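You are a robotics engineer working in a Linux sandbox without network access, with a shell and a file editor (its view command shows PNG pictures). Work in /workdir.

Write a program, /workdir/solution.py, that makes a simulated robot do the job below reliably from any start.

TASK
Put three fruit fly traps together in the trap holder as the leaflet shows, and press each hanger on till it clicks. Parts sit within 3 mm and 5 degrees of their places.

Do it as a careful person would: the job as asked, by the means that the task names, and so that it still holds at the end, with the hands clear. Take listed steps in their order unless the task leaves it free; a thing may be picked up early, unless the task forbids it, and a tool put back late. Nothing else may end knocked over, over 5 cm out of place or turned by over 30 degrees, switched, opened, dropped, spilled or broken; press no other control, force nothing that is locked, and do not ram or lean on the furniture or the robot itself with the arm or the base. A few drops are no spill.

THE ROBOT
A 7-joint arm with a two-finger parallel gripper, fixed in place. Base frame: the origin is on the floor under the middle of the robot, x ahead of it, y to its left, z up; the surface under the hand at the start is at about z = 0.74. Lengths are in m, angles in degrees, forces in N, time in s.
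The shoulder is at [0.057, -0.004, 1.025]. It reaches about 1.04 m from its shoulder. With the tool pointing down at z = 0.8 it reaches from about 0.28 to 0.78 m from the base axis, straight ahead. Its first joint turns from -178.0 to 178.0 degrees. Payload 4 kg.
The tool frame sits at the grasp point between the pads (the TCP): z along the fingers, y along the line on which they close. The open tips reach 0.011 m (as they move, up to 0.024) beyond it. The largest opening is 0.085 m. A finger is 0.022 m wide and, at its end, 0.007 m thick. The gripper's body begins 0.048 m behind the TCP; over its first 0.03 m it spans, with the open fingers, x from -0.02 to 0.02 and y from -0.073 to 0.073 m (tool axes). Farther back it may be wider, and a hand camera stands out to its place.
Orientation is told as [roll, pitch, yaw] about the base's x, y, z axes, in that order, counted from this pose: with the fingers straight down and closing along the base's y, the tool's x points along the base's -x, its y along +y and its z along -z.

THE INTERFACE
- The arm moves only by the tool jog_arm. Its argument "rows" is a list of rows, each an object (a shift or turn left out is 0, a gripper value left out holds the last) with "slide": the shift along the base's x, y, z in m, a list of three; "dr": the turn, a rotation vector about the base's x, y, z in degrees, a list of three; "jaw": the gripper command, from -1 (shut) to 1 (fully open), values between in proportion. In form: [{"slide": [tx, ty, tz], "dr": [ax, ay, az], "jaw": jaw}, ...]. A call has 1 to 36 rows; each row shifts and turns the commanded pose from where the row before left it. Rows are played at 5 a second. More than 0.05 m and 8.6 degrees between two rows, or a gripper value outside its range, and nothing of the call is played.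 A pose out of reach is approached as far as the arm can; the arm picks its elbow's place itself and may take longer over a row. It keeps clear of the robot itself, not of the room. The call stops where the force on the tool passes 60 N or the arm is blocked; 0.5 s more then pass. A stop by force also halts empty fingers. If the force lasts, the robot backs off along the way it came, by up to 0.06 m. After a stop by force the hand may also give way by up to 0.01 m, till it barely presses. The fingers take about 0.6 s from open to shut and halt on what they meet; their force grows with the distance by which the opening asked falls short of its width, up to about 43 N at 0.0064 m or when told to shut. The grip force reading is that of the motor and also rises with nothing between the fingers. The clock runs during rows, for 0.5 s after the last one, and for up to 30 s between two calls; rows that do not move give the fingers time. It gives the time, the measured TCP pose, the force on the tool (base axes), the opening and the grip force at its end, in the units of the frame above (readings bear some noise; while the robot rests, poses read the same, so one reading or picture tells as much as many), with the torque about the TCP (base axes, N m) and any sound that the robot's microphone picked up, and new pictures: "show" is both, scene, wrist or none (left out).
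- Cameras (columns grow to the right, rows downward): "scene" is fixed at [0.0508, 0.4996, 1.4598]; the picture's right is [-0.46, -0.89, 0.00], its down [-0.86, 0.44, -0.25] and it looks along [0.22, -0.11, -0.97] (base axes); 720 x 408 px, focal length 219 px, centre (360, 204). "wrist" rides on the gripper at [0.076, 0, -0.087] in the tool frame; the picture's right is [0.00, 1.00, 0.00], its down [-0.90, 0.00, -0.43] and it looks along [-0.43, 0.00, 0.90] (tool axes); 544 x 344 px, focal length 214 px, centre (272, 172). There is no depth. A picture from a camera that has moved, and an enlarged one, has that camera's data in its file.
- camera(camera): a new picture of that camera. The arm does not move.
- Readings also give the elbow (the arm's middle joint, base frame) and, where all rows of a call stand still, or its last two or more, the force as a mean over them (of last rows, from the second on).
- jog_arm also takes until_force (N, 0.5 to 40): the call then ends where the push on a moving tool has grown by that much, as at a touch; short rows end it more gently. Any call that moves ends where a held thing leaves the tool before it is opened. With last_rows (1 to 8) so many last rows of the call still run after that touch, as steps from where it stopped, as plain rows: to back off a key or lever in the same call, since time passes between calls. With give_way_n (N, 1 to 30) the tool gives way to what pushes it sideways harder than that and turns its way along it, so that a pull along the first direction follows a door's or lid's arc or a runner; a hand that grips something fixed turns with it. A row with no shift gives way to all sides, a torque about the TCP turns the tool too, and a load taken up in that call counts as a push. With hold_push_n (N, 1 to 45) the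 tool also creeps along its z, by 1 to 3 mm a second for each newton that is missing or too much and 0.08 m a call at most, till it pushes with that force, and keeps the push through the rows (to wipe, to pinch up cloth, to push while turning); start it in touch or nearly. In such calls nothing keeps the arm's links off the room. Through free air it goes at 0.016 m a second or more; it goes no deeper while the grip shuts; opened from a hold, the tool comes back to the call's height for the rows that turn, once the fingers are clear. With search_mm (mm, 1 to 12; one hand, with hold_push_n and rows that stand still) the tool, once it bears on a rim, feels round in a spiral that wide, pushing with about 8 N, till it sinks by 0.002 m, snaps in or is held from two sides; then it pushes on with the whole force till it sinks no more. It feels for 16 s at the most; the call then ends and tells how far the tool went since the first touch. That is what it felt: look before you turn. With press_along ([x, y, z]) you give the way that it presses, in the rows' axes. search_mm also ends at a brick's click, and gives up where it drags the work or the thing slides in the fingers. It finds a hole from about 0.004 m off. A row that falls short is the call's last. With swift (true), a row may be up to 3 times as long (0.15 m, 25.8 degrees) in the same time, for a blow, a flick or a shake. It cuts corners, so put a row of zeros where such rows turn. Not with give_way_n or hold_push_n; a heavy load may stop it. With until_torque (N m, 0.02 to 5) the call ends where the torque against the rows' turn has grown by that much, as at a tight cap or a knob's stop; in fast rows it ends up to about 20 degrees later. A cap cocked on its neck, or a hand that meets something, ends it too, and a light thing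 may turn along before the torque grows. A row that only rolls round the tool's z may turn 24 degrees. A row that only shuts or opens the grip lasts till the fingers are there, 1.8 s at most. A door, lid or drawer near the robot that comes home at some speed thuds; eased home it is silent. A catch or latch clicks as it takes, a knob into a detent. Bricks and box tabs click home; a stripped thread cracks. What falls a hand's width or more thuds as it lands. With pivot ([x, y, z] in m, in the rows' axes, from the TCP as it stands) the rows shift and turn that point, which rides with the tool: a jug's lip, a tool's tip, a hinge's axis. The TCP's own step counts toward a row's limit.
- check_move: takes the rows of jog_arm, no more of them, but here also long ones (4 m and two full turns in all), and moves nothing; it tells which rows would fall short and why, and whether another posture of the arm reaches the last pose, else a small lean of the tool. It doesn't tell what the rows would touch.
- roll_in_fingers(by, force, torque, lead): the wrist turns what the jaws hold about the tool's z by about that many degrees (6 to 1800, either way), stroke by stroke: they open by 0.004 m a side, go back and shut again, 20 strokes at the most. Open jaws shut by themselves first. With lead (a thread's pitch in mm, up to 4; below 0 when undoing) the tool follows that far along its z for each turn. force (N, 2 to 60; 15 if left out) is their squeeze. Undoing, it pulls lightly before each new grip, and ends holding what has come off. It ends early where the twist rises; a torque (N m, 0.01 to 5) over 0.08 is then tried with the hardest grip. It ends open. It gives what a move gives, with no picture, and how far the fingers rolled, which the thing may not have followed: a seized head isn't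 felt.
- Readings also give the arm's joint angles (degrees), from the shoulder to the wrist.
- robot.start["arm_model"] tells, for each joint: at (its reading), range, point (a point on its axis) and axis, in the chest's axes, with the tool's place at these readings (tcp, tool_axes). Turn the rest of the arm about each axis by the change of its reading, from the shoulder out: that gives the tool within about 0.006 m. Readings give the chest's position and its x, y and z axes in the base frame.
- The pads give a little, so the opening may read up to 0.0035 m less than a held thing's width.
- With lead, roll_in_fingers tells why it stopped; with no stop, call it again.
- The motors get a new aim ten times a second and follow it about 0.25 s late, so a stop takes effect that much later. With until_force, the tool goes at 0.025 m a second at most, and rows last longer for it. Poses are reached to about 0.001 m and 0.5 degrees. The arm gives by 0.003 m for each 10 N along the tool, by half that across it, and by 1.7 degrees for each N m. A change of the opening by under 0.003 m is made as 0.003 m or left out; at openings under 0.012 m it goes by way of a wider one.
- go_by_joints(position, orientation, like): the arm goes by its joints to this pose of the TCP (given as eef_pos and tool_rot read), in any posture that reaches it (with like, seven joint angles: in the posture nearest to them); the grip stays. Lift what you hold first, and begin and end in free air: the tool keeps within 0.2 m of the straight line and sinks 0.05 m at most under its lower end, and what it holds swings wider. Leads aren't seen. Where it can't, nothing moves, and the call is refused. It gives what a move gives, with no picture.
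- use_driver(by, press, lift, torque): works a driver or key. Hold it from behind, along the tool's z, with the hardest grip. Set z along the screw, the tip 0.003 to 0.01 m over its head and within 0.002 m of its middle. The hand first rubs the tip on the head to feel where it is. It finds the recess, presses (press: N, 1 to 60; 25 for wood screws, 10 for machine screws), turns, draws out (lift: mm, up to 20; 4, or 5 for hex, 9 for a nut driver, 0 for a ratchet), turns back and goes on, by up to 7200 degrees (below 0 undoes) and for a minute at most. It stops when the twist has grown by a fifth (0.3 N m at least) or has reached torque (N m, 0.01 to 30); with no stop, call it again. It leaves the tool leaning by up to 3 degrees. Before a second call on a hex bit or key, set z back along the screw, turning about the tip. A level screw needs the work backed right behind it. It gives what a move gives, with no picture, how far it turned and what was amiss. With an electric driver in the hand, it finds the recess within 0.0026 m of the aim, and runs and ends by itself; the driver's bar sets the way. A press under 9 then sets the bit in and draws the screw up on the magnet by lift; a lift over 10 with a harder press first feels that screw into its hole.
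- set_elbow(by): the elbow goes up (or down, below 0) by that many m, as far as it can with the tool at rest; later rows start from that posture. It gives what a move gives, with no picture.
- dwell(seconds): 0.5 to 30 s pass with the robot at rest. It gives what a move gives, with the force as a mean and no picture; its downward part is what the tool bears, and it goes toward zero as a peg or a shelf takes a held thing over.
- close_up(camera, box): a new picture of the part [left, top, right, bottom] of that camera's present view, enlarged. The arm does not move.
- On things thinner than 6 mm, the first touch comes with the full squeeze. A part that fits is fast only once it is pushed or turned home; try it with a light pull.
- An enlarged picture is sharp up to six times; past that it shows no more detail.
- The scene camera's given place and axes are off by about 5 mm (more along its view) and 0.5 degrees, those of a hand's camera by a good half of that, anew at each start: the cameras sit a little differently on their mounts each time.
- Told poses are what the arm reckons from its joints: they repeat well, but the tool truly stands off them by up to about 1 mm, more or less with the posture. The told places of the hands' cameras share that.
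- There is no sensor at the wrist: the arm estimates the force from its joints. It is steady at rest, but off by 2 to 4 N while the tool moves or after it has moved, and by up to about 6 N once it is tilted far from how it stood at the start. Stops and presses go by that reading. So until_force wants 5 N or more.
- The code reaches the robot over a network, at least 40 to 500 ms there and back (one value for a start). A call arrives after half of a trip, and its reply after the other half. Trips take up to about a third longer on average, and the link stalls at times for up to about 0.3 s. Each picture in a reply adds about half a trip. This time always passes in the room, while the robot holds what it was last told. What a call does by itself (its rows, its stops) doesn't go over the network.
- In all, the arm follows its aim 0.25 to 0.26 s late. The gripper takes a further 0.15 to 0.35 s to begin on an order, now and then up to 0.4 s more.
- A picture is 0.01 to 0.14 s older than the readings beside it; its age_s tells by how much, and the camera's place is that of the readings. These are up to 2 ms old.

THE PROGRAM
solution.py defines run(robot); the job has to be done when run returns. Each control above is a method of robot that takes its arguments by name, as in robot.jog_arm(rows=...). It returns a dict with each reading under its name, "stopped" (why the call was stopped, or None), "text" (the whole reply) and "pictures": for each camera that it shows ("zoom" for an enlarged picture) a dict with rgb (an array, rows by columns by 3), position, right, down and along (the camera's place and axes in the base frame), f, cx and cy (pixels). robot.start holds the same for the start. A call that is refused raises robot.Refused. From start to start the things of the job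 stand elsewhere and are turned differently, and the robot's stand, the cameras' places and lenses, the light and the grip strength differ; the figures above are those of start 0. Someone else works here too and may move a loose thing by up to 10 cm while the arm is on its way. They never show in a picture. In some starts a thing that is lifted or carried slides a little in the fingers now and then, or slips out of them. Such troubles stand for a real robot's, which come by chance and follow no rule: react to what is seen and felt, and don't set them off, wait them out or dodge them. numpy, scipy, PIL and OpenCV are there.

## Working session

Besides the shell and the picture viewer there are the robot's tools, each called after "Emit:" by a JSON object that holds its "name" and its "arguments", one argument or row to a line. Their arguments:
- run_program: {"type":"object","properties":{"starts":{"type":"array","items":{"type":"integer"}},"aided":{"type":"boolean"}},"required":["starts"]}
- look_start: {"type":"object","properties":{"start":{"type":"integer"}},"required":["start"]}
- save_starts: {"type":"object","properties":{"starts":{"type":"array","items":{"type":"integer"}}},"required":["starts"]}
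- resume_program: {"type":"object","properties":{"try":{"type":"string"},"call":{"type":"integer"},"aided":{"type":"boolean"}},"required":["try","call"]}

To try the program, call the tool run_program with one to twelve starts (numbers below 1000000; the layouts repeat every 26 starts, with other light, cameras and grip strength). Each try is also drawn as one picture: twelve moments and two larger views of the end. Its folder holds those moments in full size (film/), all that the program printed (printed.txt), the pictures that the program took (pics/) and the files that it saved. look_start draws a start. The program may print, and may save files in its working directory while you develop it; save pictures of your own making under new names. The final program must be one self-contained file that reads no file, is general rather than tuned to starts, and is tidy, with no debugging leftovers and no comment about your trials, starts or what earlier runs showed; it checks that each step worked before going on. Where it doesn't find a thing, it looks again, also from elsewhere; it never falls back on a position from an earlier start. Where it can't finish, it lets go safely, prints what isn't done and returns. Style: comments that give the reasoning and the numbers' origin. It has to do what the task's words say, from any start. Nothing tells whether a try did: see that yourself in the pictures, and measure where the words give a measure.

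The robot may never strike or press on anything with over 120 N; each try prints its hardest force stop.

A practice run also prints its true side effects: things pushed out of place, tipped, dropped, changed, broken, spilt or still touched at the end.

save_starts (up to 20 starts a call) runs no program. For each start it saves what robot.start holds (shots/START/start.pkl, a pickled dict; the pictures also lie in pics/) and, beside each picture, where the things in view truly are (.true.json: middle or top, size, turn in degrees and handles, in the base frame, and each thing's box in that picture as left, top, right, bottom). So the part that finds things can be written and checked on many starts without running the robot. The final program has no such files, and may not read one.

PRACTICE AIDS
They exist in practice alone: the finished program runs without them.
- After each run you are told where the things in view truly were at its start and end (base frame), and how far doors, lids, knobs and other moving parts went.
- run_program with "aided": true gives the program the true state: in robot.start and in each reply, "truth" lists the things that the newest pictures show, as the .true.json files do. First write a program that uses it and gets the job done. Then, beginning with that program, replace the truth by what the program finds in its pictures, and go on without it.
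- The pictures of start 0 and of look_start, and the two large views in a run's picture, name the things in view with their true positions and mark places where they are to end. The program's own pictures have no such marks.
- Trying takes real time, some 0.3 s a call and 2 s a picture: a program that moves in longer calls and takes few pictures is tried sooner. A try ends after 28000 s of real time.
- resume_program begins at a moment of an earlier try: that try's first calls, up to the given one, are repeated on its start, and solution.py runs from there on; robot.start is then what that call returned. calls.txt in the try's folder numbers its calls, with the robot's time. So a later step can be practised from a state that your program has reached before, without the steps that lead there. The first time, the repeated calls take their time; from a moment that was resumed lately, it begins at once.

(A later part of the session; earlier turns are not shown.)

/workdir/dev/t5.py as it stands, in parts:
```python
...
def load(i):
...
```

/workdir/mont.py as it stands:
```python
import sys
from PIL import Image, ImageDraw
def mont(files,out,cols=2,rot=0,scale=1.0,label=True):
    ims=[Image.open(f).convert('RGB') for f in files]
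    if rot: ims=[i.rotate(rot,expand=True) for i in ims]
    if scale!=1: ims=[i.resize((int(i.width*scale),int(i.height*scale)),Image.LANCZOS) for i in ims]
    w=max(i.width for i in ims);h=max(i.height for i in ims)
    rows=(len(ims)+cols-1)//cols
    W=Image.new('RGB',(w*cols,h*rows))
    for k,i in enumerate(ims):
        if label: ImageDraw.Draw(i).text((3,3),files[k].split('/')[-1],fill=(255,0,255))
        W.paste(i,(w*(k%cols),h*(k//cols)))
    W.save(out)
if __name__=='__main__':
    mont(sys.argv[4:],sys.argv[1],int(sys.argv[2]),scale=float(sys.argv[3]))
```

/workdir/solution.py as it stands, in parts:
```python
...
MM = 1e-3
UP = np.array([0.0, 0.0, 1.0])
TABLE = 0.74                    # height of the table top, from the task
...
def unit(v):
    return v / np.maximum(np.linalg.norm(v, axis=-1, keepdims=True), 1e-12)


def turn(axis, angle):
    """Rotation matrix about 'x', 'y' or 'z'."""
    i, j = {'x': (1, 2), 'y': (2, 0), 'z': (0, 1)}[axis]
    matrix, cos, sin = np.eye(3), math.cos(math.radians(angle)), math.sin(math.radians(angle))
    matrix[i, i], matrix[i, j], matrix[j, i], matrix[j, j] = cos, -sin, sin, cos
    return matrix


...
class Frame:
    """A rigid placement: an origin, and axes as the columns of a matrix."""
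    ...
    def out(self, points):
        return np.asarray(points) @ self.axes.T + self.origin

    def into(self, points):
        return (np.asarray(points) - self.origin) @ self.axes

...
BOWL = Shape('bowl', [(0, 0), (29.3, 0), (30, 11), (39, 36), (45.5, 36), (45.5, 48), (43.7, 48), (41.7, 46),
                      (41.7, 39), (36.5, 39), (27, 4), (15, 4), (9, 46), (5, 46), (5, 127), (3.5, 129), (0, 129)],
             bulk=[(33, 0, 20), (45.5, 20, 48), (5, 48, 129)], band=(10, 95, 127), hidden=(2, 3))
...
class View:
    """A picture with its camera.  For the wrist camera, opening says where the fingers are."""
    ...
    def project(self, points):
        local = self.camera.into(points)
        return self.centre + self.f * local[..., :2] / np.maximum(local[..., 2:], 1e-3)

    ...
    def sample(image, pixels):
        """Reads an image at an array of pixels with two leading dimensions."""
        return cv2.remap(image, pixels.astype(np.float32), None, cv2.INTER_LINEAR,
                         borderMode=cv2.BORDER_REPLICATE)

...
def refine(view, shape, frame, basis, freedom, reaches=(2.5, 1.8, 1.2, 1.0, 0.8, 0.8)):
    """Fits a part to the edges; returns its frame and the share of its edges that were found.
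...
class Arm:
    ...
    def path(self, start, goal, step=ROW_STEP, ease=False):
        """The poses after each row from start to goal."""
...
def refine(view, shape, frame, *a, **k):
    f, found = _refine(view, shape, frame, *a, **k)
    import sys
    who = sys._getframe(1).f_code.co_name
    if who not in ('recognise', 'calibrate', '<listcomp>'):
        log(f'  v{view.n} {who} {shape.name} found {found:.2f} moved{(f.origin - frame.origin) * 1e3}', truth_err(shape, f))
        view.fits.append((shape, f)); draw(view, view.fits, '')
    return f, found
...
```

```bash
cd /workdir && cat src/g_eyes.py src/h_job.py
```

```text
# ---------------------------------------------------------------- looking round

class Eyes:
    """Takes the wrist camera round and keeps the scene up to date."""
    HIGH, LOW = 1.06, 0.94      # TCP heights for wide and for close looks; the traps reach 0.905
    # Quality of a fit: from close by, parts get over 0.48 and bare places under 0.25.
    FOUND = 0.36
    # From afar, shadows can pass for a dome or a hanger, so these need more or a closer look.
    CERTAIN = {BOWL: 0.5, CAGE: 0.5, PLUG: 0.5, DOME: 0.45, HANGER: 0.64}

    def __init__(self, robot, arm):
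        self.robot, self.arm = robot, arm
        self.focal = robot.start['pictures']['wrist']['f']
        self.mount = np.zeros(6)
        self.scene = self.tint = None

    def look(self, point=None, half=None):
        """A wrist picture: the whole view, or enlarged to half a height of half round a point."""
        if point is None:
            picture = self.robot.camera(camera='wrist')['pictures']['wrist']
        else:
            local = (self.arm.pose.frame @ CAMERA).into(point)
            extent = np.clip(self.focal * half / local[2] / WRIST_SIZE[1], 1 / 12, 1 / 2) * WRIST_SIZE
            middle = np.clip(WRIST_SIZE / 2 + self.focal * local[:2] / local[2], extent, WRIST_SIZE - extent)
            box = np.round(np.r_[middle - extent, middle + extent]).astype(int).tolist()
            picture = self.robot.close_up(camera='wrist', box=box)['pictures']['zoom']
        return View(picture, self.arm.opening, self.mount)

    def travel(self, goal, held=None):
        """Goes to a pose by a free way; before the scene is known, all poses are above the parts."""
        way = self.scene.route(goal, self.arm.opening, held) if self.scene else [goal]
        if way is None:
            raise Mishap('no free way was found')
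        self.arm.move(*way, step=0.03 if held else Arm.ROW_STEP)
        self.arm.raise_elbow()

    def look_from(self, pose, point=None, half=None):
        self.travel(pose)
        return self.look(point, half)

    def sweep(self, azimuths, radius=0.52):
        """Wide views from high above, begun at the nearer end."""
        arm = self.arm
        if abs(azimuths[-1] - arm.azimuth(arm.aim.tcp)) < abs(azimuths[0] - arm.azimuth(arm.aim.tcp)):
            azimuths = azimuths[::-1]
        swing = math.copysign(90, arm.swing(arm.aim))
        return [self.look_from(arm.polar(radius, azimuth, self.HIGH, swing)) for azimuth in azimuths]

    def sweep_table(self, holder, shift=0, radius=0.52):
        """Six views 22 degrees apart cover the table, 0.6 m to either side of the holder."""
        return self.sweep(self.arm.azimuth(holder.origin) + shift + np.arange(-55, 56, 22), radius)

    def holder_guesses(self):
        """Where the start's pictures show the holder, and then a sweep round the robot."""
        pictures = self.robot.start['pictures']
        yield find_holder(View(pictures['scene']))
        yield find_holder(View(pictures['wrist'], self.arm.opening))
        for azimuth in (0, 35, 70, -35, -70):
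            yield find_holder(self.sweep([azimuth])[0])

    def explore(self):
        """Finds the holder, the camera's mount, the table, the leaflet and the parts."""
        arm = self.arm
        for guess in self.holder_guesses():
            if guess is None:
                continue
            wide, close = self.sweep_table(guess), []
            side = math.copysign(1, arm.swing(arm.aim))
            for along, swing, z in ((-0.1, 120, 0.93), (0.1, 40, 0.98), (-0.1, -40, 0.98), (0.1, -120, 0.93)):
                over = guess.out([along, 0, 0])
                pose = arm.polar(min(arm.radius(over), 0.62), arm.azimuth(over), z, side * swing)
                close.append(self.look_from(pose, guess.out([0.62 * along, 0, 0.02]), 0.09))
            mount, holder, found = calibrate(close, guess)
            if found > 0.6:
                break
        else:
            raise Failure('the holder was not found')
        self.mount = mount
        for view in wide:
            view.remount(mount)
        self.tint = table_tint(wide, holder)
        self.scene = Scene(arm, holder, find_leaflet(wide, self.tint, holder), find_table(wide, self.tint, holder))
        self.take_stock(wide)
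        if self.missing():
            self.survey()

    def missing(self):
        """The kinds of which fewer than three are accounted for."""
        things = self.scene.loose + sum(self.scene.traps, [])
        return [shape for shape in ORDER if sum(thing.shape is shape for thing in things) < 3]

    def survey(self):
        """Looks the table over anew; if a part is missing, also from other places."""
        for shift, radius in ((0, 0.52), (11, 0.42), (-8, 0.62)):
            self.take_stock(self.sweep_table(self.scene.holder, shift, radius))
            if not self.missing():
                break

    def take_stock(self, views):
        """Lists the loose parts that the views show, tall ones first."""
        scene = self.scene
        before, scene.loose = scene.loose, []
        doubtful = []
        for shape in (BOWL, DOME, CAGE, PLUG, HANGER):
            found = []
            for place in likely_places(views, shape, self.tint, scene.holder, lambda at: scene.vacant(at, shape)):
                view = max(views, key=lambda v: v.shows(place + 0.02 * np.r_[np.eye(3), -np.eye(3)]).mean()
                           + 0.3 * abs(unit(place - v.camera.origin)[2]))
                known = [old for old in before if old.shape is shape and apart(old.middle, place) < 0.015]
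                if shape in self.missing():
                    thing, quality = self.identify(view, shape, place, known[0].frame.tilt if known else None)
                    unmoved = known and apart(known[0].middle, thing.middle) < 4 * MM
                    if quality > self.CERTAIN[shape] or (unmoved and quality > self.FOUND):
                        self.enlist(thing)
                    else:
                        found.append((quality, place))
            doubtful += [(shape, place) for _, place in sorted(found, key=lambda pair: -pair[0])[:5]]
        for shape, place in doubtful:
            if shape in self.missing() and scene.vacant(place, shape):
                thing, quality = self.identify(self.inspect(shape, place), shape, place, None, any_way=True)
                if quality > self.FOUND:
                    self.enlist(thing)

    def enlist(self, thing):
        if self.scene.possible(thing):
            self.scene.loose.append(thing)

    def identify(self, view, shape, place, tilt, any_way=False):
        """Fits a part near a place; returns the Thing and the quality.

        tilt: how it is thought to lie (None: as at the start, hangers on their side);
        any_way: if that fits badly, the other ways in which it can lie are tried.
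        """
        if tilt is None:
            tilt = 90 if shape is HANGER else 0
        colour, best = evidence(view, shape, self.tint), (None, -1.0)
        for rest in sorted(shape.rests, key=lambda rest: abs(rest[0] - tilt)):
            result = recognise(view, shape, place, max(0.01, 0.4 * shape.radius), colour, [rest])
            best = max(best, result, key=lambda pair: pair[1])
            if not any_way or best[1] > (0.45 if shape.clear else 0.65):
                break
        return Thing(shape, best[0]), best[1]

    def close_look(self, shape, place):
        return self.look(place, 0.035 + shape.height / 2.4)

    def inspect(self, shape, place):
        """A close look at a place from just above the tallest parts."""
        arm = self.arm
        swing = math.copysign(80, arm.swing(arm.aim))
        for radius in (0.64, 0.58, 0.52):
            pose = arm.polar(np.clip(arm.radius(place), 0.32, radius), arm.azimuth(place), self.LOW, swing)
            pose = pose.shifted(-0.03 * level(pose.heading))
            if hand_room(self.scene.fixed, pose.frame, arm.opening) > 0.025:
                break
        self.travel(pose)
        return self.close_look(shape, place)


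# ---------------------------------------------------------------- the job

class Job:
    TOUCH = 7.0                 # N; the force reading wanders by up to 4 N while the arm moves
    SQUEEZE = 7 * MM            # asking this much under a part's width gives the full grip
    PRESS = 35.0                # N; push fits take up to 30 N

    def __init__(self, robot):
        self.arm = Arm(robot)
        self.eyes = Eyes(robot, self.arm)
        self.scene = None
        self.held = None        # a Thing whose frame is in the hand's axes

    def do(self):
        self.eyes.explore()
        self.scene = self.eyes.scene
        self.persist(self.make_room)
        for shape in ORDER:
            for ring in range(3):
                self.persist(self.add, shape, ring)

    def persist(self, step, *arguments):
        for _ in range(6):
            try:
                return step(*arguments)
            except Mishap as mishap:
                print(f'Looking again, since {mishap}.')
                self.withdraw()
                self.eyes.survey()
        raise Failure('a step went wrong six times')

    def withdraw(self):
        self.held = None
        self.arm.set_jaws(min(FULL_OPENING, self.arm.opening + 0.02))
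        self.arm.move(self.arm.aim.shifted(0.05 * UP))

    # -------- choosing

    def plan_seat(self, thing, ring):
        """A plan that takes a part straight into a trap, or None."""
        scene, shape = self.scene, thing.shape
        if not thing.upright:
            return None
        trap = tuple(scene.traps[ring])
        # A hanger is held with its eye edge on to the camera, which shows the eye's angle best.
        spins = (0, 180) if shape is HANGER else ALL_ROUND
        target = Site(scene.seat(shape, ring).shifted(SLIDE.get(shape, 0) * UP), spins, trap)
        return scene.plan(shape, Site(thing.frame, spins), [target], scene.cloud((thing,) + trap))

    def plan_stand(self, thing, spots, cloud):
        return self.scene.plan(thing.shape, Site(thing.level), [Site(Frame(spot, np.eye(3))) for spot in spots], cloud)

    def plan_table(self, thing):
        """A plan that puts a part on a free spot: upright, or else lying so that it can be stood up from there."""
        scene, shape = self.scene, thing.shape
        spots, cloud = scene.free_spots(thing), scene.cloud([thing])
        plan = self.plan_stand(thing, spots, cloud)
        if plan or thing.upright:
            return plan
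        rest = min(shape.rests, key=lambda rest: abs(rest[0] - 90))
        later = scene.cloud([thing], ORDER)
        for spot in spots:
            lying = [resting_frames(shape, spot, rest, [heading])[0] for heading in range(0, 360, 45)]
            chances = [(self.plan_stand(Thing(shape, frame), [spot], later), frame) for frame in lying]
            chances = sorted((chance for chance in chances if chance[0]), key=lambda chance: chance[0].cost)
            plan = scene.plan(shape, Site(thing.level), [Site(frame) for _, frame in chances[:3]], cloud)
            if plan:
                return plan
        return None

    def make_room(self):
        """Moves the parts that the hand could no longer get at once the traps stand."""
        scene = self.scene
        for stage, shape in enumerate(ORDER[1:], 1):
            for thing in [thing for thing in scene.loose if thing.shape is shape]:
                gone = [other for other in scene.loose if other.shape in ORDER[:stage + 1]]
                cloud = scene.cloud(gone, ORDER[:stage + 1])
                if scene.ease(thing, cloud) > 1.6 and self.plan_table(thing):
                    self.set_down(self.take(thing, lambda: self.plan_table(thing)))

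    def add(self, shape, ring):
        """Puts the handiest part of a kind into a trap, after standing it up or moving it if need be."""
        for _ in range(6):
            things = [thing for thing in self.scene.loose if thing.shape is shape]
            if not things:
                raise Failure(f'no further {shape.name} was found')
            plans = [(self.plan_seat(thing, ring), thing) for thing in things]
            if any(plan for plan, _ in plans):
                thing = min((pair for pair in plans if pair[0]), key=lambda pair: pair[0].cost)[1]
                return self.fit(self.take(thing, lambda: self.plan_seat(thing, ring)), ring)
            plans = [(self.plan_table(thing), thing) for thing in things]
            if not any(plan for plan, _ in plans):
                raise Failure(f'the hand cannot get at a {shape.name}')
            thing = min((pair for pair in plans if pair[0]),
                        key=lambda pair: (pair[0].target.frame.tilt, pair[0].cost))[1]
            self.set_down(self.take(thing, lambda: self.plan_table(thing)))
        raise Failure(f'a {shape.name} would not stand ready')

    # -------- handling

    def take(self, thing, make_plan):
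        """Picks a part up, after a look from just above it; returns the plan that it was taken by."""
        arm, shape = self.arm, thing.shape
        arm.set_jaws(shape.width + PLAY)
        for looks in range(4):
            plan = make_plan()
            if plan is None:
                raise Mishap(f'the hand cannot get at the {shape.name} as it lies')
            above = plan.take.shifted(LIFT * UP)
            if looks and apart(above.tcp, arm.aim.tcp) < 0.015 and abs(wrap(above.heading - arm.aim.heading)) < 20:
                break
            self.eyes.travel(above)
            seen, quality = self.eyes.identify(self.eyes.close_look(shape, thing.middle), shape, thing.middle,
                                               thing.frame.tilt, any_way=True)
            if quality < Eyes.FOUND:
                raise Mishap(f'the {shape.name} is no longer where it was')
            thing.frame = seen.frame
        arm.move(above)
        if arm.feel(plan.take, self.TOUCH):
            raise Mishap(f'the hand met something on its way down to the {shape.name}')
        arm.set_jaws(shape.width - self.SQUEEZE)
        if not self.gripping(shape):
            raise Mishap(f'the jaws closed to {arm.opening / MM:.0f} mm on the {shape.name}')
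        grip = arm.pose.frame.inverse() @ thing.frame
        # The closing jaws have centred the part between them.
        off_centre = grip.out(plan.hold.height * UP)[1]
        self.held = Thing(shape, grip.shifted([0, -off_centre, 0]))
        self.scene.loose.remove(thing)
        arm.move(plan.take.shifted(0.025 * UP), step=0.01)
        return plan

    def gripping(self, shape):
        """The pads give, so the opening may read 3.5 mm under the width."""
        return -5 * MM < self.arm.opening - shape.width < 2 * MM

    def gauge(self, view):
        """Measures how the held part sits in the hand."""
        shape, hand = self.held.shape, view.tool
        frame, found = refine(view, shape, hand @ self.held.frame, hand.axes,
                              (2, 0.5, 2, 0.7, 2, 6 if shape is HANGER else 0))
        self.held.frame = hand.inverse() @ frame
        return found

    def placing(self, target):
        """The hand's pose that brings the held part to a frame, with the least turning."""
        part = self.arm.pose.frame @ self.held.frame
        axes = Rotation.align_vectors(target.axis, part.axis)[0].as_matrix() @ part.axes
        return Pose.of(Frame(target.origin, axes) @ self.held.frame.inverse())

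    def let_go(self, up):
        shape, self.held = self.held.shape, None
        self.arm.set_jaws(shape.width + PLAY)
        self.arm.move(self.arm.aim.shifted(up * UP), step=0.02)

    def set_down(self, plan):
        """Puts the held part on the table."""
        arm, shape, target = self.arm, self.held.shape, plan.target.frame
        self.eyes.travel(plan.leave.shifted(0.04 * UP), self.held)
        self.gauge(self.eyes.close_look(shape, arm.pose.frame.out(self.held.middle)))
        down = self.placing(target)
        down = down.shifted(max(0.0, MM - hand_height(down.frame, shape.width)) * UP)
        arm.move(down.shifted(0.015 * UP))
        if arm.feel(down, self.TOUCH, 0.003) and arm.pose.tcp[2] > down.tcp[2] + 4 * MM:
            raise Mishap(f'the {shape.name} met something above the table')
        self.scene.loose.append(Thing(shape, arm.pose.frame @ self.held.frame))
        self.let_go(LIFT)

    def press(self, down):
        pass

    def fit(self, plan, ring):
        """Lowers the held part into its ring, or threads it onto the stem."""
        arm, scene, shape = self.arm, self.scene, self.held.shape
        seat = plan.target.frame
        entry = (TABLE + RING.height if shape is BOWL else TABLE + BOARD[2] + BOWL.height) - seat.origin[2]
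        # Held a little to the side, the part leaves the camera a view of the stem.
        aside = 0 if shape is BOWL else shape.radius + 8 * MM
        self.eyes.travel(plan.leave.shifted((entry + 0.014) * UP - aside * level(plan.leave.heading)), self.held)
        part = Thing(shape, arm.pose.frame @ self.held.frame)
        view = self.eyes.look((part.middle + seat.origin + entry * UP) / 2, 0.03 + shape.height / 2.4)
        self.gauge(view)
        if shape is not BOWL:
            bowl = scene.traps[ring][0]
            stem, found = refine(view, STEM, bowl.frame, np.eye(3), (1.5, 1.5, 0.3, 0, 0, 0))
            seat = Frame(at_height(stem.origin, seat.origin[2]), seat.axes)
        down = self.placing(seat)
        if shape is HANGER:
            eye = bearing((down.frame @ self.held.frame).axes[:, 0])
            twist = Frame(seat.origin, turn('z', wrap(bearing(seat.axes[:, 0]) - eye, 180)))
            down = Pose.of(twist @ down.frame.shifted(-seat.origin))
        arm.move(down.shifted((entry + 0.014) * UP), down.shifted((entry + 0.004) * UP))
        if shape is HANGER:
            self.press(down)
        else:
            stopped = arm.feel(down.shifted((entry - 0.008) * UP), self.TOUCH, 0.002) or arm.feel(down, self.TOUCH)
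            if stopped and arm.pose.tcp[2] > down.tcp[2] + 3 * MM:
                raise Mishap(f'the {shape.name} stuck {(arm.pose.tcp[2] - down.tcp[2]) / MM:.0f} mm above its seat')
        self.let_go(TABLE + 0.185 + tip_reach(shape.width) - arm.aim.tcp[2])
        seat = seat.shifted(-SLIDE.get(shape, 0) * UP)
        thing = Thing(shape, seat)
        view = self.eyes.close_look(shape, thing.middle)
        frame, found = refine(view, shape, seat, np.eye(3), (1.5, 1.5, 1, 0, 0, 6 if shape is HANGER else 0))
        if shape is BOWL:
            thing.frame = Frame(at_height(frame.origin, seat.origin[2]), seat.axes)
        scene.traps[ring].append(thing)


def run(robot):
    Job(robot).do()
```

```bash
cd /workdir && cat dev/hook.py; cat build.sh; cat dev/t5.py; ls dev runs
```

```text
# ======== development hooks (never in the final file)
import pickle, time, traceback
from PIL import Image, ImageDraw
np.set_printoptions(precision=1, suppress=True, linewidth=200)
LOG = open('log.txt', 'w'); DBG = {'n': 0, 'job': None, 'views': []}
def log(*a):
    j = DBG['job']; print(f"[{j.arm.reply['time_s']:.0f}]" if j else '', *a, file=LOG, flush=True)
def truth_err(shape, frame):
    T = [t for t in DBG.get('truth', []) if shape.name.replace('stem', 'bowl') in t['name']]
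    if not T: return ''
    mid = frame.out([0, 0, shape.height / 2]); t = min(T, key=lambda t: np.linalg.norm(mid - t['centre']))
    return f"err{(mid - t['centre']) * 1e3} tilt {frame.tilt:.1f}/{t['tilt']} yaw {bearing(frame.axes[:, 0]):.1f}/{t['yaw']}"
def draw(view, fits, name):
    im = view.rgb.copy()
    for s, f in fits:
        p, _ = view.edges_of(s, f, 2.5 * MM)
        for x, y in np.round(view.project(f.out(p))).astype(int): im[y:y + 1, x:x + 1] = (255, 0, 255)
    Image.fromarray(im).save(f"o{view.n:03d}.jpg", quality=92)
_look = Eyes.look
def look(self, point=None, half=None):
    v = _look(self, point, half); DBG['n'] += 1; v.n = DBG['n']; v.fits = []
    return v
Eyes.look = look
_View = View.__init__
def vinit(self, picture, opening=None, mount=None):
    _View(self, picture, opening, mount); self.n = 0; self.fits = []
    DBG['views'].append(({k: picture[k] for k in ('rgb', 'position', 'right', 'down', 'along', 'f', 'cx', 'cy')}, opening, mount, DBG.get('truth'), DBG['n'] + 1))
View.__init__ = vinit
_refine = refine
def refine(view, shape, frame, *a, **k):
    f, found = _refine(view, shape, frame, *a, **k)
    import sys
    who = sys._getframe(1).f_code.co_name
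    if who not in ('recognise', 'calibrate', '<listcomp>'):
        log(f'  v{view.n} {who} {shape.name} found {found:.2f} moved{(f.origin - frame.origin) * 1e3}', truth_err(shape, f))
        view.fits.append((shape, f)); draw(view, view.fits, '')
    return f, found
_identify = Eyes.identify
def identify(self, view, shape, *a, **k):
    t, q = _identify(self, view, shape, *a, **k); f = t.frame
    if view.f > 230 or q > .3: log(f'  v{view.n} identify {shape.name} q{q:.2f} at{f.origin[:2] * 1e3}', truth_err(shape, f))
    if view.f > 230: draw(view, [(shape, f)], '')
    return t, q
Eyes.identify = identify
class Spy:
    def __init__(self, robot): self.r = robot; self.start = robot.start; self.Refused = robot.Refused; self.k = 0
    def __getattr__(self, name):
        def call(**kw):
            out = getattr(self.r, name)(**kw); self.k += 1; DBG['k'] = self.k
            if out.get('pictures') and 'truth' in out: DBG['truth'] = out['truth']
            if name == 'jog_arm' and (out['stopped'] or len(kw) > 1 or 'reach' in out['text'] or out.get('sound') or 'heard' in out['text']):
                log(f"  #{self.k} {({k: v for k, v in kw.items() if k != 'rows'})} n{len(kw['rows'])} stop={out['stopped']} z{out['eef_pos'][2] * 1e3:.1f} F{np.array(out['force'])} o{out['opening'] * 1e3:.1f}", {k: out[k] for k in out if 'sound' in k or 'heard' in k} or '')
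                if out['stopped'] or 'click' in out['text'] or 'reach' in out['text']: print(self.k, out['text'], file=open('texts.txt', 'a'))
            return out
        return call
def traced(cls, name, show):
    f = getattr(cls, name)
    def g(self, *a, **k):
        log(f"#{DBG.get('k')} {name}", show(self, *a))
        return f(self, *a, **k)
    setattr(cls, name, g)
def pl(j, P): h = P.hold; return f"{h.shape.name} c{P.cost:.2f} p{h.pitch} h{h.height * 1e3:.1f} i{h.inset * 1e3:.0f} take(sw{j.arm.swing(P.take):.0f} l{P.take.lean:.0f} r{P.take.roll:.0f}) leave(sw{j.arm.swing(P.leave):.0f} l{P.leave.lean:.0f}) tilt{P.target.frame.tilt:.0f} o{j.arm.opening * 1e3:.1f} q{np.round(j.arm.reply['joint angles']).astype(int)}"
traced(Job, 'take', lambda j, t, *a: f"{t.shape.name} {j.scene.holder.into(t.middle)[:2] * 100} r{j.arm.radius(t.middle):.2f}")
traced(Job, 'fit', lambda j, P, *a: pl(j, P))
traced(Job, 'set_down', lambda j, P, *a: pl(j, P))
traced(Eyes, 'survey', lambda *a: '')
_run, _init = run, Job.__init__
def init(self, robot): _init(self, robot); DBG['job'] = self
Job.__init__ = init
def run(robot):
    t0, c0 = time.time(), time.process_time()
    try: _run(Spy(robot))
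    except Exception: log(traceback.format_exc()); print(traceback.format_exc()[-600:])
    log('end', f'real {time.time() - t0:.0f} cpu {time.process_time() - c0:.0f}')
    j = DBG['job']
    pickle.dump({'views': DBG['views'], 'tint': j.eyes.tint, 'holder': j.scene and (j.scene.holder.origin, j.scene.holder.axes)}, open('V.pkl', 'wb'))
_play = Arm.play
def play(self, poses, **o):
    r = _play(self, poses, **o)
    d = Rotation.from_matrix(self.pose.frame.axes @ poses[-1].frame.axes.T).as_rotvec(degrees=True)
    print(DBG.get('k'), len(poses), o, r, (self.pose.tcp - poses[-1].tcp) * 1e3, d, f'{self.jaw:.2f}', np.round(self.reply['joint angles']).astype(int), file=open('dev.txt', 'a'))
    return r
Arm.play = play

def press(self, down):
    arm = self.arm
    for z in np.arange(14, -13, -1.0):
        arm.play([down.shifted(z * MM * UP)] * 3)
        log(f'   press {z:.0f} -> {(arm.pose.tcp[2] - down.tcp[2]) * 1e3:.1f} F{arm.force} o{arm.opening * 1e3:.1f}', [l for l in arm.reply['text'].splitlines() if l.split(':')[0] not in ('time_s', 'eef_pos', 'tool_rot', 'force', 'moment', 'opening', 'grip_force', 'joint angles', 'elbow', 'chest position', 'chest axes', "joints allow a turn about the tool's z of", 'truth')], [k for k in arm.reply if k not in arm.robot.start])
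        if arm.force[2] > 32: break
    arm.move(arm.pose.shifted(MM * UP))
Job.press = press
#!/bin/bash
# usage: build.sh [tail file]   concatenates the sources into solution.py
cd /workdir; cat src/[a-y]_*.py ${1:-} > solution.py; python3 -c "import ast;ast.parse(open('solution.py').read())"
import sys,pickle,time,json;sys.path.insert(0,'/workdir')
from solution import *
np.set_printoptions(precision=3,suppress=True,linewidth=200)
def load(i):
    D=pickle.load(open(f'/workdir/dev/D{i}.pkl','rb'));H=Frame(*D['H'])
    S=pickle.load(open(f'/workdir/shots/{i}/start.pkl','rb'))
    class R: start=S
    a=Arm(R)
    vs=[View(p,.085,D['mount']) for p in D['survey']];tint=table_tint(vs,H)
    sc=Scene(a,H,find_leaflet(vs,tint,H),find_table(vs,tint,H))
    for t in D['truth']:
        s=[s for s in ORDER if s.name in t['name']]
        if not s: continue
        s=s[0];ax=turn('z',t['yaw'] if t['yaw']!=64 else 154)@turn('y',t['tilt'])
        sc.loose.append(Thing(s,Frame(np.array(t['centre'])-ax[:,2]*s.height/2,ax)))
        if s is HANGER: sc.loose[-1].frame.origin[2]=TABLE+.0115
        else: sc.loose[-1].frame.origin[2]=TABLE
    return a,sc
def d(a,p): return f"(sw{a.swing(p):.0f} l{p.lean:.0f} r{p.roll:.0f})"
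if __name__=='__main__':
  for i in [0,2,3,5,6,8,10]:
    a,sc=load(i);t0=time.time();print('start',i)
    for s in ORDER:
        for ring in range(3):
            res=[]
            for t in [t for t in sc.loose if t.shape is s]:
                seat=sc.seat(s,ring)
                if s is HANGER:
                    tg=[Site(Frame(p,np.eye(3))) for p in sc.free_spots(t)]
                    res.append((sc.plan(s,Site(t.frame),tg,sc.cloud([t])),t))
                else:
                    res.append((sc.plan(s,Site(t.frame),[Site(seat,trap=tuple(sc.traps[ring]))],sc.cloud([t]+sc.traps[ring])),t))
            P,t=min(res,key=lambda r:r[0].cost if r[0] else 99);h=P and P.hold
            if not P or P.cost>(2 if s is HANGER else 1) or (i==0 and ring==0): print('  ',s.name,sc.holder.into(t.middle)[:2],f'r{a.radius(t.middle):.2f}',*([f'c{P.cost:.2f} p{h.pitch} h{h.height*1e3:.0f} i{h.inset*1e3:.0f} k{h.contact*1e3:.0f}',d(a,P.take),d(a,P.leave)] if h else ['NONE']),flush=True)
            sc.loose.remove(t);sc.traps[ring].append(Thing(s,sc.seat(s,ring)))
    print('  t',round(time.time()-t0))
dev:
D0.pkl
D10.pkl
D2.pkl
D3.pkl
D5.pkl
D6.pkl
D8.pkl
cal1.py
cal2.py
cal3.py
draw.py
hand.py
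hook.py
meas.py
mount1.npy
t1.py
t2.py
t3.py
t4.py
t5.py
t_collect.py
t_mast.py

runs:
002_start1
003_start1
004_start1
005_start1
006_start1
007_start1
008_start12
008_start4
009_start4
010_start0
010_start10
010_start2
010_start3
010_start5
010_start6
010_start8
011_start0
012_start5
013_start0
014_start0
014_start5
014_start6
014_start8
```

View /workdir/start0/pics/000_scene.png

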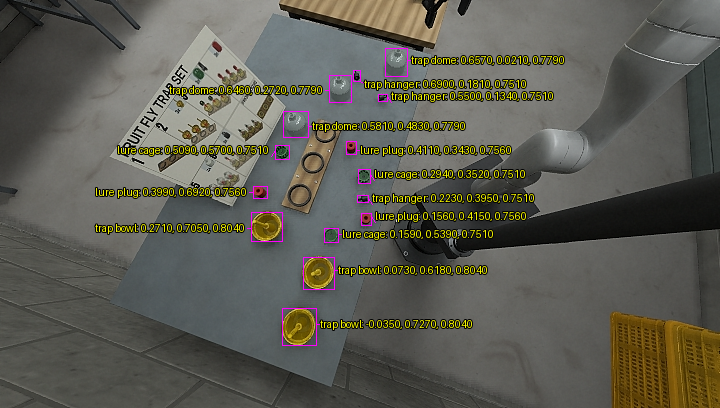

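```bash
cd /workdir && ls runs/014_start0 runs/014_start0/film | head -60; tail -60 runs/014_start0/log.txt; cat runs/014_start5/texts.txt | cut -c1-300 | head -40
```

```text
runs/014_start0:
V.pkl
calls.txt
dev.txt
film
film.png
log.txt
o011.jpg
o012.jpg
o013.jpg
o014.jpg
o015.jpg
o016.jpg
o017.jpg
o018.jpg
o019.jpg
o020.jpg
o021.jpg
o022.jpg
o023.jpg
o024.jpg
o025.jpg
o026.jpg
o027.jpg
o028.jpg
o029.jpg
o030.jpg
o031.jpg
o032.jpg
o033.jpg
o034.jpg
o035.jpg
o036.jpg
o037.jpg
o038.jpg
o039.jpg
o040.jpg
o041.jpg
o042.jpg
o043.jpg
o044.jpg
o045.jpg
o046.jpg
o047.jpg
o048.jpg
o049.jpg
o050.jpg
o051.jpg
o052.jpg
o053.jpg
o054.jpg
o055.jpg
o056.jpg
o057.jpg
o058.jpg
o059.jpg
o060.jpg
o061.jpg
o062.jpg
o063.jpg
[692]    press -4 -> 1.1 F[-0.5 -0.5  7.1] o22.8 ['mean force: [-0.52, -0.51, 7.12]'] ['mean force', "joints allow a turn about the tool's z of"]
[694]    press -5 -> 1.1 F[-0.4 -0.6  8.3] o22.8 ['mean force: [-0.61, -0.68, 8.48]'] ['mean force', "joints allow a turn about the tool's z of"]
[695]    press -6 -> 1.0 F[-0.8 -0.9  9.7] o22.8 ['mean force: [-0.81, -0.96, 9.71]'] ['mean force', "joints allow a turn about the tool's z of"]
[696]    press -7 -> 1.0 F[-1.1 -1.3 11.1] o22.8 ['mean force: [-1.1, -1.28, 11.07]'] ['mean force', "joints allow a turn about the tool's z of"]
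[698]    press -8 -> 1.0 F[-1.3 -1.5 12.5] o22.8 ['mean force: [-1.36, -1.61, 12.46]'] ['mean force', "joints allow a turn about the tool's z of"]
[699]    press -9 -> 0.9 F[-1.6 -1.9 13.8] o22.8 ['mean force: [-1.54, -1.91, 13.64]'] ['mean force', "joints allow a turn about the tool's z of"]
[700]    press -10 -> 0.7 F[-1.4 -1.6 15.2] o22.8 ['mean force: [-1.44, -1.76, 13.87]'] ['mean force', "joints allow a turn about the tool's z of"]
[702]    press -11 -> 0.7 F[-1.4 -1.4 14.9] o22.8 ['mean force: [-1.36, -1.43, 14.96]'] ['mean force', "joints allow a turn about the tool's z of"]
[702]   #325 {} n3 stop=None z896.3 F[-2.2 -1.6 14.9] o22.8 {'heard': 'snap'}
[703]    press -12 -> -0.3 F[-2.2 -1.6 14.9] o22.8 ['mean force: [-2.2, -1.58, 14.86]', 'heard: snap'] ['mean force', "joints allow a turn about the tool's z of", 'heard']
[710]   v58 fit hanger found 0.96 moved[ 0.4  1.3 -0.2] err[-0.3  1.3  0.3] tilt 0.0/0 yaw -44.7/-44.0
[710] #329 take hanger [41.1 -2.4] r0.66
[720]   v59 identify hanger q0.78 at[673.4 186.5] err[0.2 0.7 0.4] tilt 90.0/90 yaw -105.4/-16.0
[724]   #334 {'until_force': 7.0} n15 stop=None z771.1 F[ 0.4  0.3 -1.1] o36.7 
[732] #336 set_down hanger c0.44 p90 h5.5 i4 take(sw-33 l0 r-0) leave(sw-109 l0) tilt90 o22.8 q[ 19  59   6  56  -6  65 -29]
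[735]   v60 gauge hanger found 0.89 moved[0.2 0.5 0. ] err[ 0.5  1.2 -0.3] tilt 90.0/90 yaw -179.1/9.0
[737]   #340 {'until_force': 7.0} n6 stop=None z771.3 F[ 0.5  1.2 -1.5] o22.8 
[743] #342 take hanger [38.3 -4.3] r0.63
[750]   v61 identify hanger q0.76 at[655.9 205.6] err[-0.1  1.1 -0.5] tilt 90.0/90 yaw -180.0/-180.0
[762]   v62 identify hanger q0.77 at[655.3 204.1] err[-0.7 -0.4 -0.6] tilt 90.0/90 yaw -0.1/-180.0
[765]   #350 {'until_force': 7.0} n16 stop=None z766.0 F[-0.4 -0.8  1.6] o36.7 
[774] #352 set_down hanger c1.77 p-40 h10.5 i2 take(sw73 l50 r0) leave(sw61 l-40) tilt0 o22.3 q[-12  64 -12  71 -46  61 125]
[780]   v63 gauge hanger found 0.92 moved[-0.7 -0.7  0.1] err[-0.6  0.5  0.4] tilt 0.5/0 yaw -95.6/86.0
[781]   #357 {'until_force': 7.0} n5 stop=None z768.3 F[-1.2  1.1  0.8] o22.3 
[787] #359 take hanger [ 38. -16.] r0.53
[791]   v64 identify hanger q0.82 at[573.4 107.3] err[0.4 0.3 0.5] tilt 0.0/0 yaw 86.4/86.0
[793]   #364 {'until_force': 7.0} n15 stop=None z766.3 F[ 1.1 -1.4  0.2] o37.7 
[801] #366 fit hanger c0.54 p0 h2.5 i0 take(sw74 l0 r-0) leave(sw93 l0) tilt0 o22.8 q[  4  46 -14  88  14  47  64]
[808]   v65 gauge hanger found 0.95 moved[ 0.3 -0.7  0.1] err[ 0.4  0.4 -0.6] tilt 0.6/0 yaw 135.8/135.0
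[808]   v65 fit stem found 0.68 moved[ 1.  -0.5  0. ] err[-0.1  0.9  0.5] tilt 0.0/0 yaw -44.9/7.0
[810]    press 14 -> 13.7 F[ 0.6  0.2 -1.3] o22.8 ['mean force: [0.59, 0.34, -1.41]'] ['mean force', "joints allow a turn about the tool's z of"]
[812]    press 13 -> 12.8 F[ 1.   0.2 -1.3] o22.8 ['mean force: [0.98, 0.29, -1.38]'] ['mean force', "joints allow a turn about the tool's z of"]
[813]    press 12 -> 11.8 F[ 1.4  1.  -1. ] o22.8 ['mean force: [1.3, 0.92, -1.06]'] ['mean force', "joints allow a turn about the tool's z of"]
[814]    press 11 -> 10.7 F[ 1.   0.7 -0.1] o22.8 ['mean force: [1.05, 0.74, -0.13]'] ['mean force', "joints allow a turn about the tool's z of"]
[816]    press 10 -> 9.6 F[ 1.   0.8 -0.8] o22.8 ['mean force: [0.95, 0.82, -0.7]'] ['mean force', "joints allow a turn about the tool's z of"]
[817]    press 9 -> 8.6 F[ 0.5  0.5 -0.1] o22.8 ['mean force: [0.55, 0.43, -0.26]'] ['mean force', "joints allow a turn about the tool's z of"]
[818]    press 8 -> 7.4 F[ 0.5 -0.4 -1.1] o22.8 ['mean force: [0.47, -0.34, -0.8]'] ['mean force', "joints allow a turn about the tool's z of"]
[820]    press 7 -> 6.4 F[-0.1 -0.4 -1.3] o22.8 ['mean force: [0.08, -0.4, -1.17]'] ['mean force', "joints allow a turn about the tool's z of"]
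[821]    press 6 -> 5.4 F[ 0.  -0.5 -2. ] o22.8 ['mean force: [-0.19, -0.44, -1.63]'] ['mean force', "joints allow a turn about the tool's z of"]
[822]    press 5 -> 4.7 F[-0.2 -0.9 -1.9] o22.8 ['mean force: [-0.17, -0.8, -1.89]'] ['mean force', "joints allow a turn about the tool's z of"]
[823]    press 4 -> 3.2 F[-0.3 -0.6 -1.6] o22.8 ['mean force: [-0.35, -0.63, -1.64]'] ['mean force', "joints allow a turn about the tool's z of"]
[825]    press 3 -> 3.3 F[-0.5 -0.6 -1.6] o22.8 ['mean force: [-0.34, -0.66, -1.62]'] ['mean force', "joints allow a turn about the tool's z of"]
[826]    press 2 -> 2.4 F[-0.5  0.1 -0.9] o22.8 ['mean force: [-0.55, 0.03, -0.91]'] ['mean force', "joints allow a turn about the tool's z of"]
[827]    press 1 -> 1.2 F[-0.7  0.3 -0.6] o22.8 ['mean force: [-0.73, 0.23, -0.61]'] ['mean force', "joints allow a turn about the tool's z of"]
[828]    press 0 -> 1.0 F[-0.5 -0.2  1.3] o22.8 ['mean force: [-0.62, -0.28, 1.04]'] ['mean force', "joints allow a turn about the tool's z of"]
[830]    press -1 -> 0.9 F[-0.8 -0.5  3.2] o22.8 ['mean force: [-0.86, -0.48, 3.28]'] ['mean force', "joints allow a turn about the tool's z of"]
[831]    press -2 -> 0.9 F[-1.1 -0.9  4.7] o22.8 ['mean force: [-1.09, -0.94, 4.7]'] ['mean force', "joints allow a turn about the tool's z of"]
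[832]    press -3 -> 0.8 F[-1.4 -1.3  6.1] o22.8 ['mean force: [-1.38, -1.17, 6.03]'] ['mean force', "joints allow a turn about the tool's z of"]
[834]    press -4 -> 0.8 F[-0.2 -1.4  6.8] o22.8 ['mean force: [-0.24, -1.31, 6.85]'] ['mean force', "joints allow a turn about the tool's z of"]
[835]    press -5 -> 0.8 F[-1.3 -2.4  8.6] o22.8 ['mean force: [-1.24, -2.43, 8.5]'] ['mean force', "joints allow a turn about the tool's z of"]
[836]    press -6 -> 0.7 F[-1.1 -1.7  8.8] o22.8 ['mean force: [-1.05, -1.62, 8.91]'] ['mean force', "joints allow a turn about the tool's z of"]
[838]    press -7 -> 0.7 F[-1.6 -1.6 10.2] o22.8 ['mean force: [-1.61, -1.58, 10.13]'] ['mean force', "joints allow a turn about the tool's z of"]
[839]    press -8 -> 0.7 F[-1.6 -2.  12. ] o22.8 ['mean force: [-1.63, -2.21, 11.52]'] ['mean force', "joints allow a turn about the tool's z of"]
[840]    press -9 -> 0.7 F[-2.1 -2.6 12.9] o22.8 ['mean force: [-2.09, -2.41, 12.69]'] ['mean force', "joints allow a turn about the tool's z of"]
[840]   #395 {} n3 stop=None z896.3 F[-2.3 -1.9 13.4] o22.8 {'heard': 'snap'}
[842]    press -10 -> -0.2 F[-2.3 -1.9 13.4] o22.8 ['mean force: [-2.18, -2.29, 13.7]', 'heard: snap'] ['mean force', "joints allow a turn about the tool's z of", 'heard']
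[843]    press -11 -> -0.2 F[-2.3 -1.9 13.7] o22.8 ['mean force: [-2.29, -1.97, 13.66]'] ['mean force', "joints allow a turn about the tool's z of"]
[844]    press -12 -> -0.2 F[-2.4 -2.3 15.9] o22.8 ['mean force: [-2.49, -2.57, 16.29]'] ['mean force', "joints allow a turn about the tool's z of"]
[851]   v66 fit hanger found 0.98 moved[-0.1 -0.3 -0.3] err[-0.2  0.6  0.2] tilt 0.0/0 yaw -45.1/135.0
[851] end real 1791 cpu 81
45 time_s: 114.4
eef_pos: [0.4171, 0.4171, 0.9396]
tool_rot: [0.1, -0.2, -164.8]
force: [-1.8, -0.6, 1.2]
moment: [0.05, -0.23, -0.01]
opening: 0.0019
grip_force: 0.1
joint angles: [48.9, 37.4, -0.6, 73.0, 0.3, 69.8, -34.3]
elbow: [0.232, 0.1892, 1.359]
joints allow a turn about the tool's z of: [180.0, -240.0]
chest position: [0.0001, 0.0001, 1.025]
chest axes: [[1.0, 0.0, 0.0], [0.0, 1.0, 0.0], [0.0, 0.0, 1.0]]
stopped in row 12: the held thing left the tool; the commanded pose is now the measured one
94 time_s: 254.2
eef_pos: [0.4237, 0.4242, 0.9607]
tool_rot: [0.1, 11.9, -135.0]
force: [-1.8, -1.1, 5.6]
moment: [0.09, 0.0, -0.08]
opening: 0.0101
grip_force: 18.1
joint angles: [45.0, 30.0, -7.7, 84.0, 6.4, 54.5, -9.5]
elbow: [0.2121, 0.144, 1.39]
joints allow a turn about the tool's z of: [210.0, -220.0]
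chest position: [-0.0, -0.0, 1.025]
chest axes: [[1.0, 0.0, 0.0001], [0.0, 1.0, 0.0001], [-0.0001, -0.0001, 1.0]]
stops so far: 1, the hardest at 67 N
stopped in row 29: the force on the tool passed its limit at 67 N (the readings are from after the stop); the commanded pose is now the measured one
```

```bash
cd /workdir && grep -h "fit stem" runs/014_start*/log.txt | sed 's/.*found/found/' | cut -c1-62 | awk '{printf "%s | ", $0; if (NR%3==0) print ""}'; echo; grep -n "bowl" runs/014_start5/log.txt | tail -8 | cut -c1-200; cat dev/draw.py | head -30
```

```text
found 0.90 moved[-0.2 -0.5  0. ] err[-1.   1.  -0.5] tilt 0.0/ | found 0.90 moved[ 0.4 -0.5  0. ] err[-1.2  0.9 -0.5] tilt 0.0/ | found 0.82 moved[ 0.  -0.2  0. ] err[-1.   1.2 -0.5] tilt 0.0/ | 
found 0.92 moved[-0.4 -0.5  0. ] err[-1.1  1.   0.5] tilt 0.0/ | found 0.86 moved[ 0.2 -0.6  0. ] err[-1.4  0.7  0.5] tilt 0.0/ | found 0.92 moved[ 0.1 -0.7 -0. ] err[-1.   0.7  0.5] tilt 0.0/ | 
found 0.82 moved[-0.1 -0.4  0. ] err[-0.9  1.1  0.5] tilt 0.0/ | found 0.79 moved[ 0.6 -0.1  0. ] err[-0.9  1.3  0.5] tilt 0.0/ | found 0.92 moved[ 0.4 -0.2  0. ] err[-0.7  1.2  0.5] tilt 0.0/ | 
found 0.67 moved[ 0.1 -1.  -0. ] err[-0.6  0.5  0.5] tilt 0.0/ | found 0.58 moved[ 0.9  0.6 -0. ] err[-0.7  2.   0.5] tilt 0.0/ | found 0.68 moved[ 1.  -0.5  0. ] err[-0.1  0.9  0.5] tilt 0.0/ | 
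found 0.97 moved[0.2 0.3 0. ] err[ 0.3 -0.3 -0.5] tilt 0.0/0 y | found 0.93 moved[0.4 0.1 0. ] err[ 0.5  0.2 -0.5] tilt 0.0/0 y | found 0.94 moved[ 0.9 -0.2 -0. ] err[ 0.9 -0.6 -0.5] tilt 0.0/ | 
found 0.89 moved[ 0.2  0.3 -0. ] err[ 0.3 -0.3  0.5] tilt 0.0/ | found 0.82 moved[ 0.7 -0.2 -0. ] err[-0.2 -0.1  0.5] tilt 0.0/ | found 0.85 moved[ 0.6 -0.6  0. ] err[-0.3  0.   0.5] tilt 0.0/ | 
found 0.93 moved[ 0.  -0.1  0. ] err[ 0.1 -0.8  0.5] tilt 0.0/ | found 0.93 moved[ 0.8 -0.2  0. ] err[-0.2 -0.1  0.5] tilt 0.0/ | found 0.93 moved[ 0.6 -0.6  0. ] err[-0.4  0.1  0.5] tilt 0.0/ | 
found 0.83 moved[-0.3  0.2 -0. ] err[-0.2 -0.5  0.5] tilt 0.0/ | found 0.69 moved[ 0.7  0.1 -0. ] err[-0.2  0.2  0.5] tilt 0.0/ | found 0.74 moved[ 0.7 -0.1 -0. ] err[-0.3  0.5  0.5] tilt 0.0/ | 
found 0.93 moved[0.6 0.4 0. ] err[-0.1  1.2 -0.5] tilt 0.0/0 y | found 0.99 moved[0.8 0.7 0. ] err[ 0.2  1.1 -0.5] tilt 0.0/0 y | found 0.94 moved[0.8 0.6 0. ] err[-0.2  0.2 -0.5] tilt 0.0/0 y | 
found 0.82 moved[0.4 0.4 0. ] err[-0.3  1.2  0.5] tilt 0.0/0 y | found 0.83 moved[ 0.4  1.  -0. ] err[-0.1  0.4  0.5] tilt 0.0/ | 
72:[236]   v33 identify bowl q0.76 at[185.1 713.1] err[0.1 0.1 0.1] tilt 0.0/0 yaw 0.0/159.0
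74:[247] #93 fit bowl c0.44 p10 h104.5 i0 take(sw-5 l10 r-0) leave(sw-5 l10) tilt0 o10.1 q[ 77  60 -12  38  12  73 -10]
77:[286]   v37 identify bowl q0.41 at[445.2 450.8] err[ 28.2  32.8 -11.5] tilt 0.0/0 yaw 0.0/-169.0
90:[305]   v40 identify bowl q0.20 at[419.2 435.8] err[ 58.9  50.5 -30.5] tilt 90.0/0 yaw 30.4/-167.0
91:[332]   v43 identify bowl q0.43 at[560.1 459.4] err[-23.9 -20.6  12.5] tilt 0.0/67 yaw 0.0/-59.0
106:[353]   v47 identify bowl q0.59 at[534.2 448.6] err[ 0.3 -0.5  1. ] tilt 65.8/67 yaw 31.6/-59.0
107:[381]   v50 identify bowl q0.65 at[535.5 446.3] err[ 0.9 -1.6  1. ] tilt 65.8/67 yaw 33.0/-59.0
134:<run_path>.Failure: the hand cannot get at a bowl
import sys;sys.path.insert(0,'/workdir')
from solution import *
from PIL import Image
def overlay(v,fits,col=(255,0,255)):
    im=v.rgb.copy()
    for s,f in fits:
        p,_=v.edges_of(s,f,2.5*MM)
        for x,y in np.round(v.project(f.out(p))).astype(int): im[y:y+1,x:x+1]=col
    return im
```

```bash
cd /workdir && python3 mont.py m1.png 2 1.6 runs/014_start5/o047.jpg runs/014_start5/o050.jpg
```

```text
Traceback (most recent call last):
  File "/workdir/mont.py", line 15, in <module>
    mont(sys.argv[4:],sys.argv[1],int(sys.argv[2]),scale=float(sys.argv[3]))
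    ~~~~^^^^^^^^^^^^^^^^^^^^^^^^^^^^^^^^^^^^^^^^^^^^^^^^^^^^^^^^^^^^^^^^^^^^
  File "/workdir/mont.py", line 4, in mont
    ims=[Image.open(f).convert('RGB') for f in files]
         ~~~~~~~~~~^^^
FileNotFoundError: [Errno 2] No such file or directory: 'runs/014_start5/o050.jpg'
```

View /workdir/m1.png

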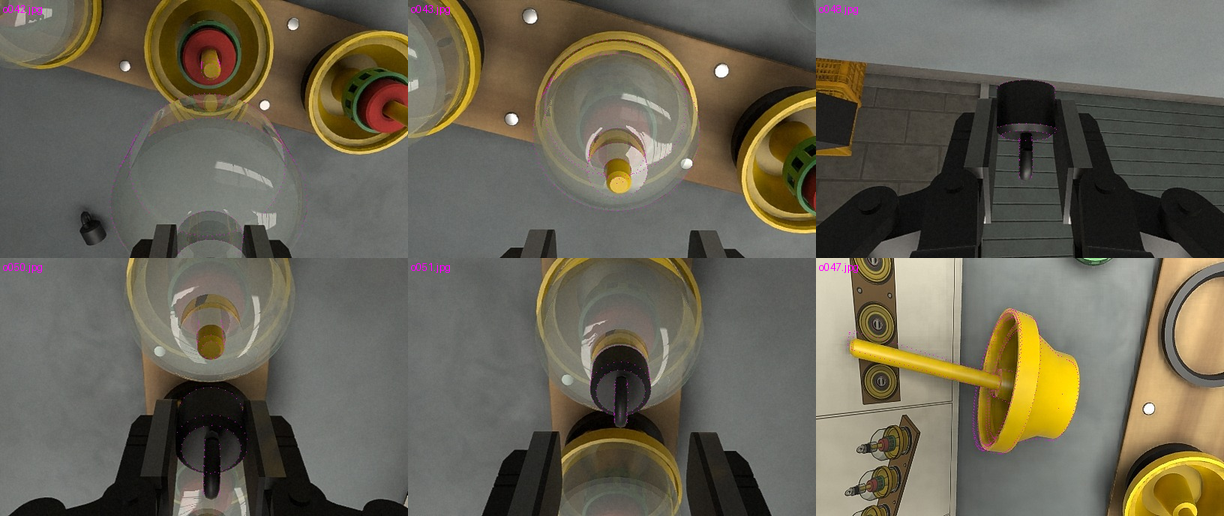

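```bash
cd /workdir && cat > dev/t6.py <<'E'
import sys,pickle;sys.path.insert(0,'/workdir')
from solution import *
from PIL import Image
V=pickle.load(open('runs/014_start5/V.pkl','rb'))
pic,op,mount,truth,n=[v for v in V['views'] if v[4]==47][-1]
v=View(pic,op,mount)
f=Frame(np.array([.5342,.4486,TABLE+.0267]),turn('z',31.6)@turn('y',65.8))
f,fo=refine(v,BOWL,f,np.eye(3),(2,2,2,3,3,3));print(fo,f.tilt,f.origin)
# rectified section: plane through the axis, square to the view
eye=unit(f.into(v.camera.origin)*[1,1,0]); side=np.cross(UP,eye)
u,z=np.meshgrid(np.arange(-55,55,.1)*MM,np.arange(60,-15,-.1)*MM)
P=f.out(u[...,None]*side+z[...,None]*UP)
im=v.sample(v.rgb,v.project(P)).copy()
for s in (1,-1):
    pts=np.array([[550+s*r*1e4,600-z*1e4] for r,z in BOWL.profile[:7]]).astype(np.int32)
    cv2.polylines(im,[pts],False,(255,0,255),1)
for k in range(0,60,10): cv2.line(im,(0,600-k*10),(60,600-k*10),(255,255,255),1)
Image.fromarray(im).save('m1.png'); print(f.into(v.camera.origin))
E
python3 dev/t6.py
```

```text
0.42684157416750756 65.74755370128668 [0.5 0.4 0.8]
[-0.2 -0.1  0.1]
```

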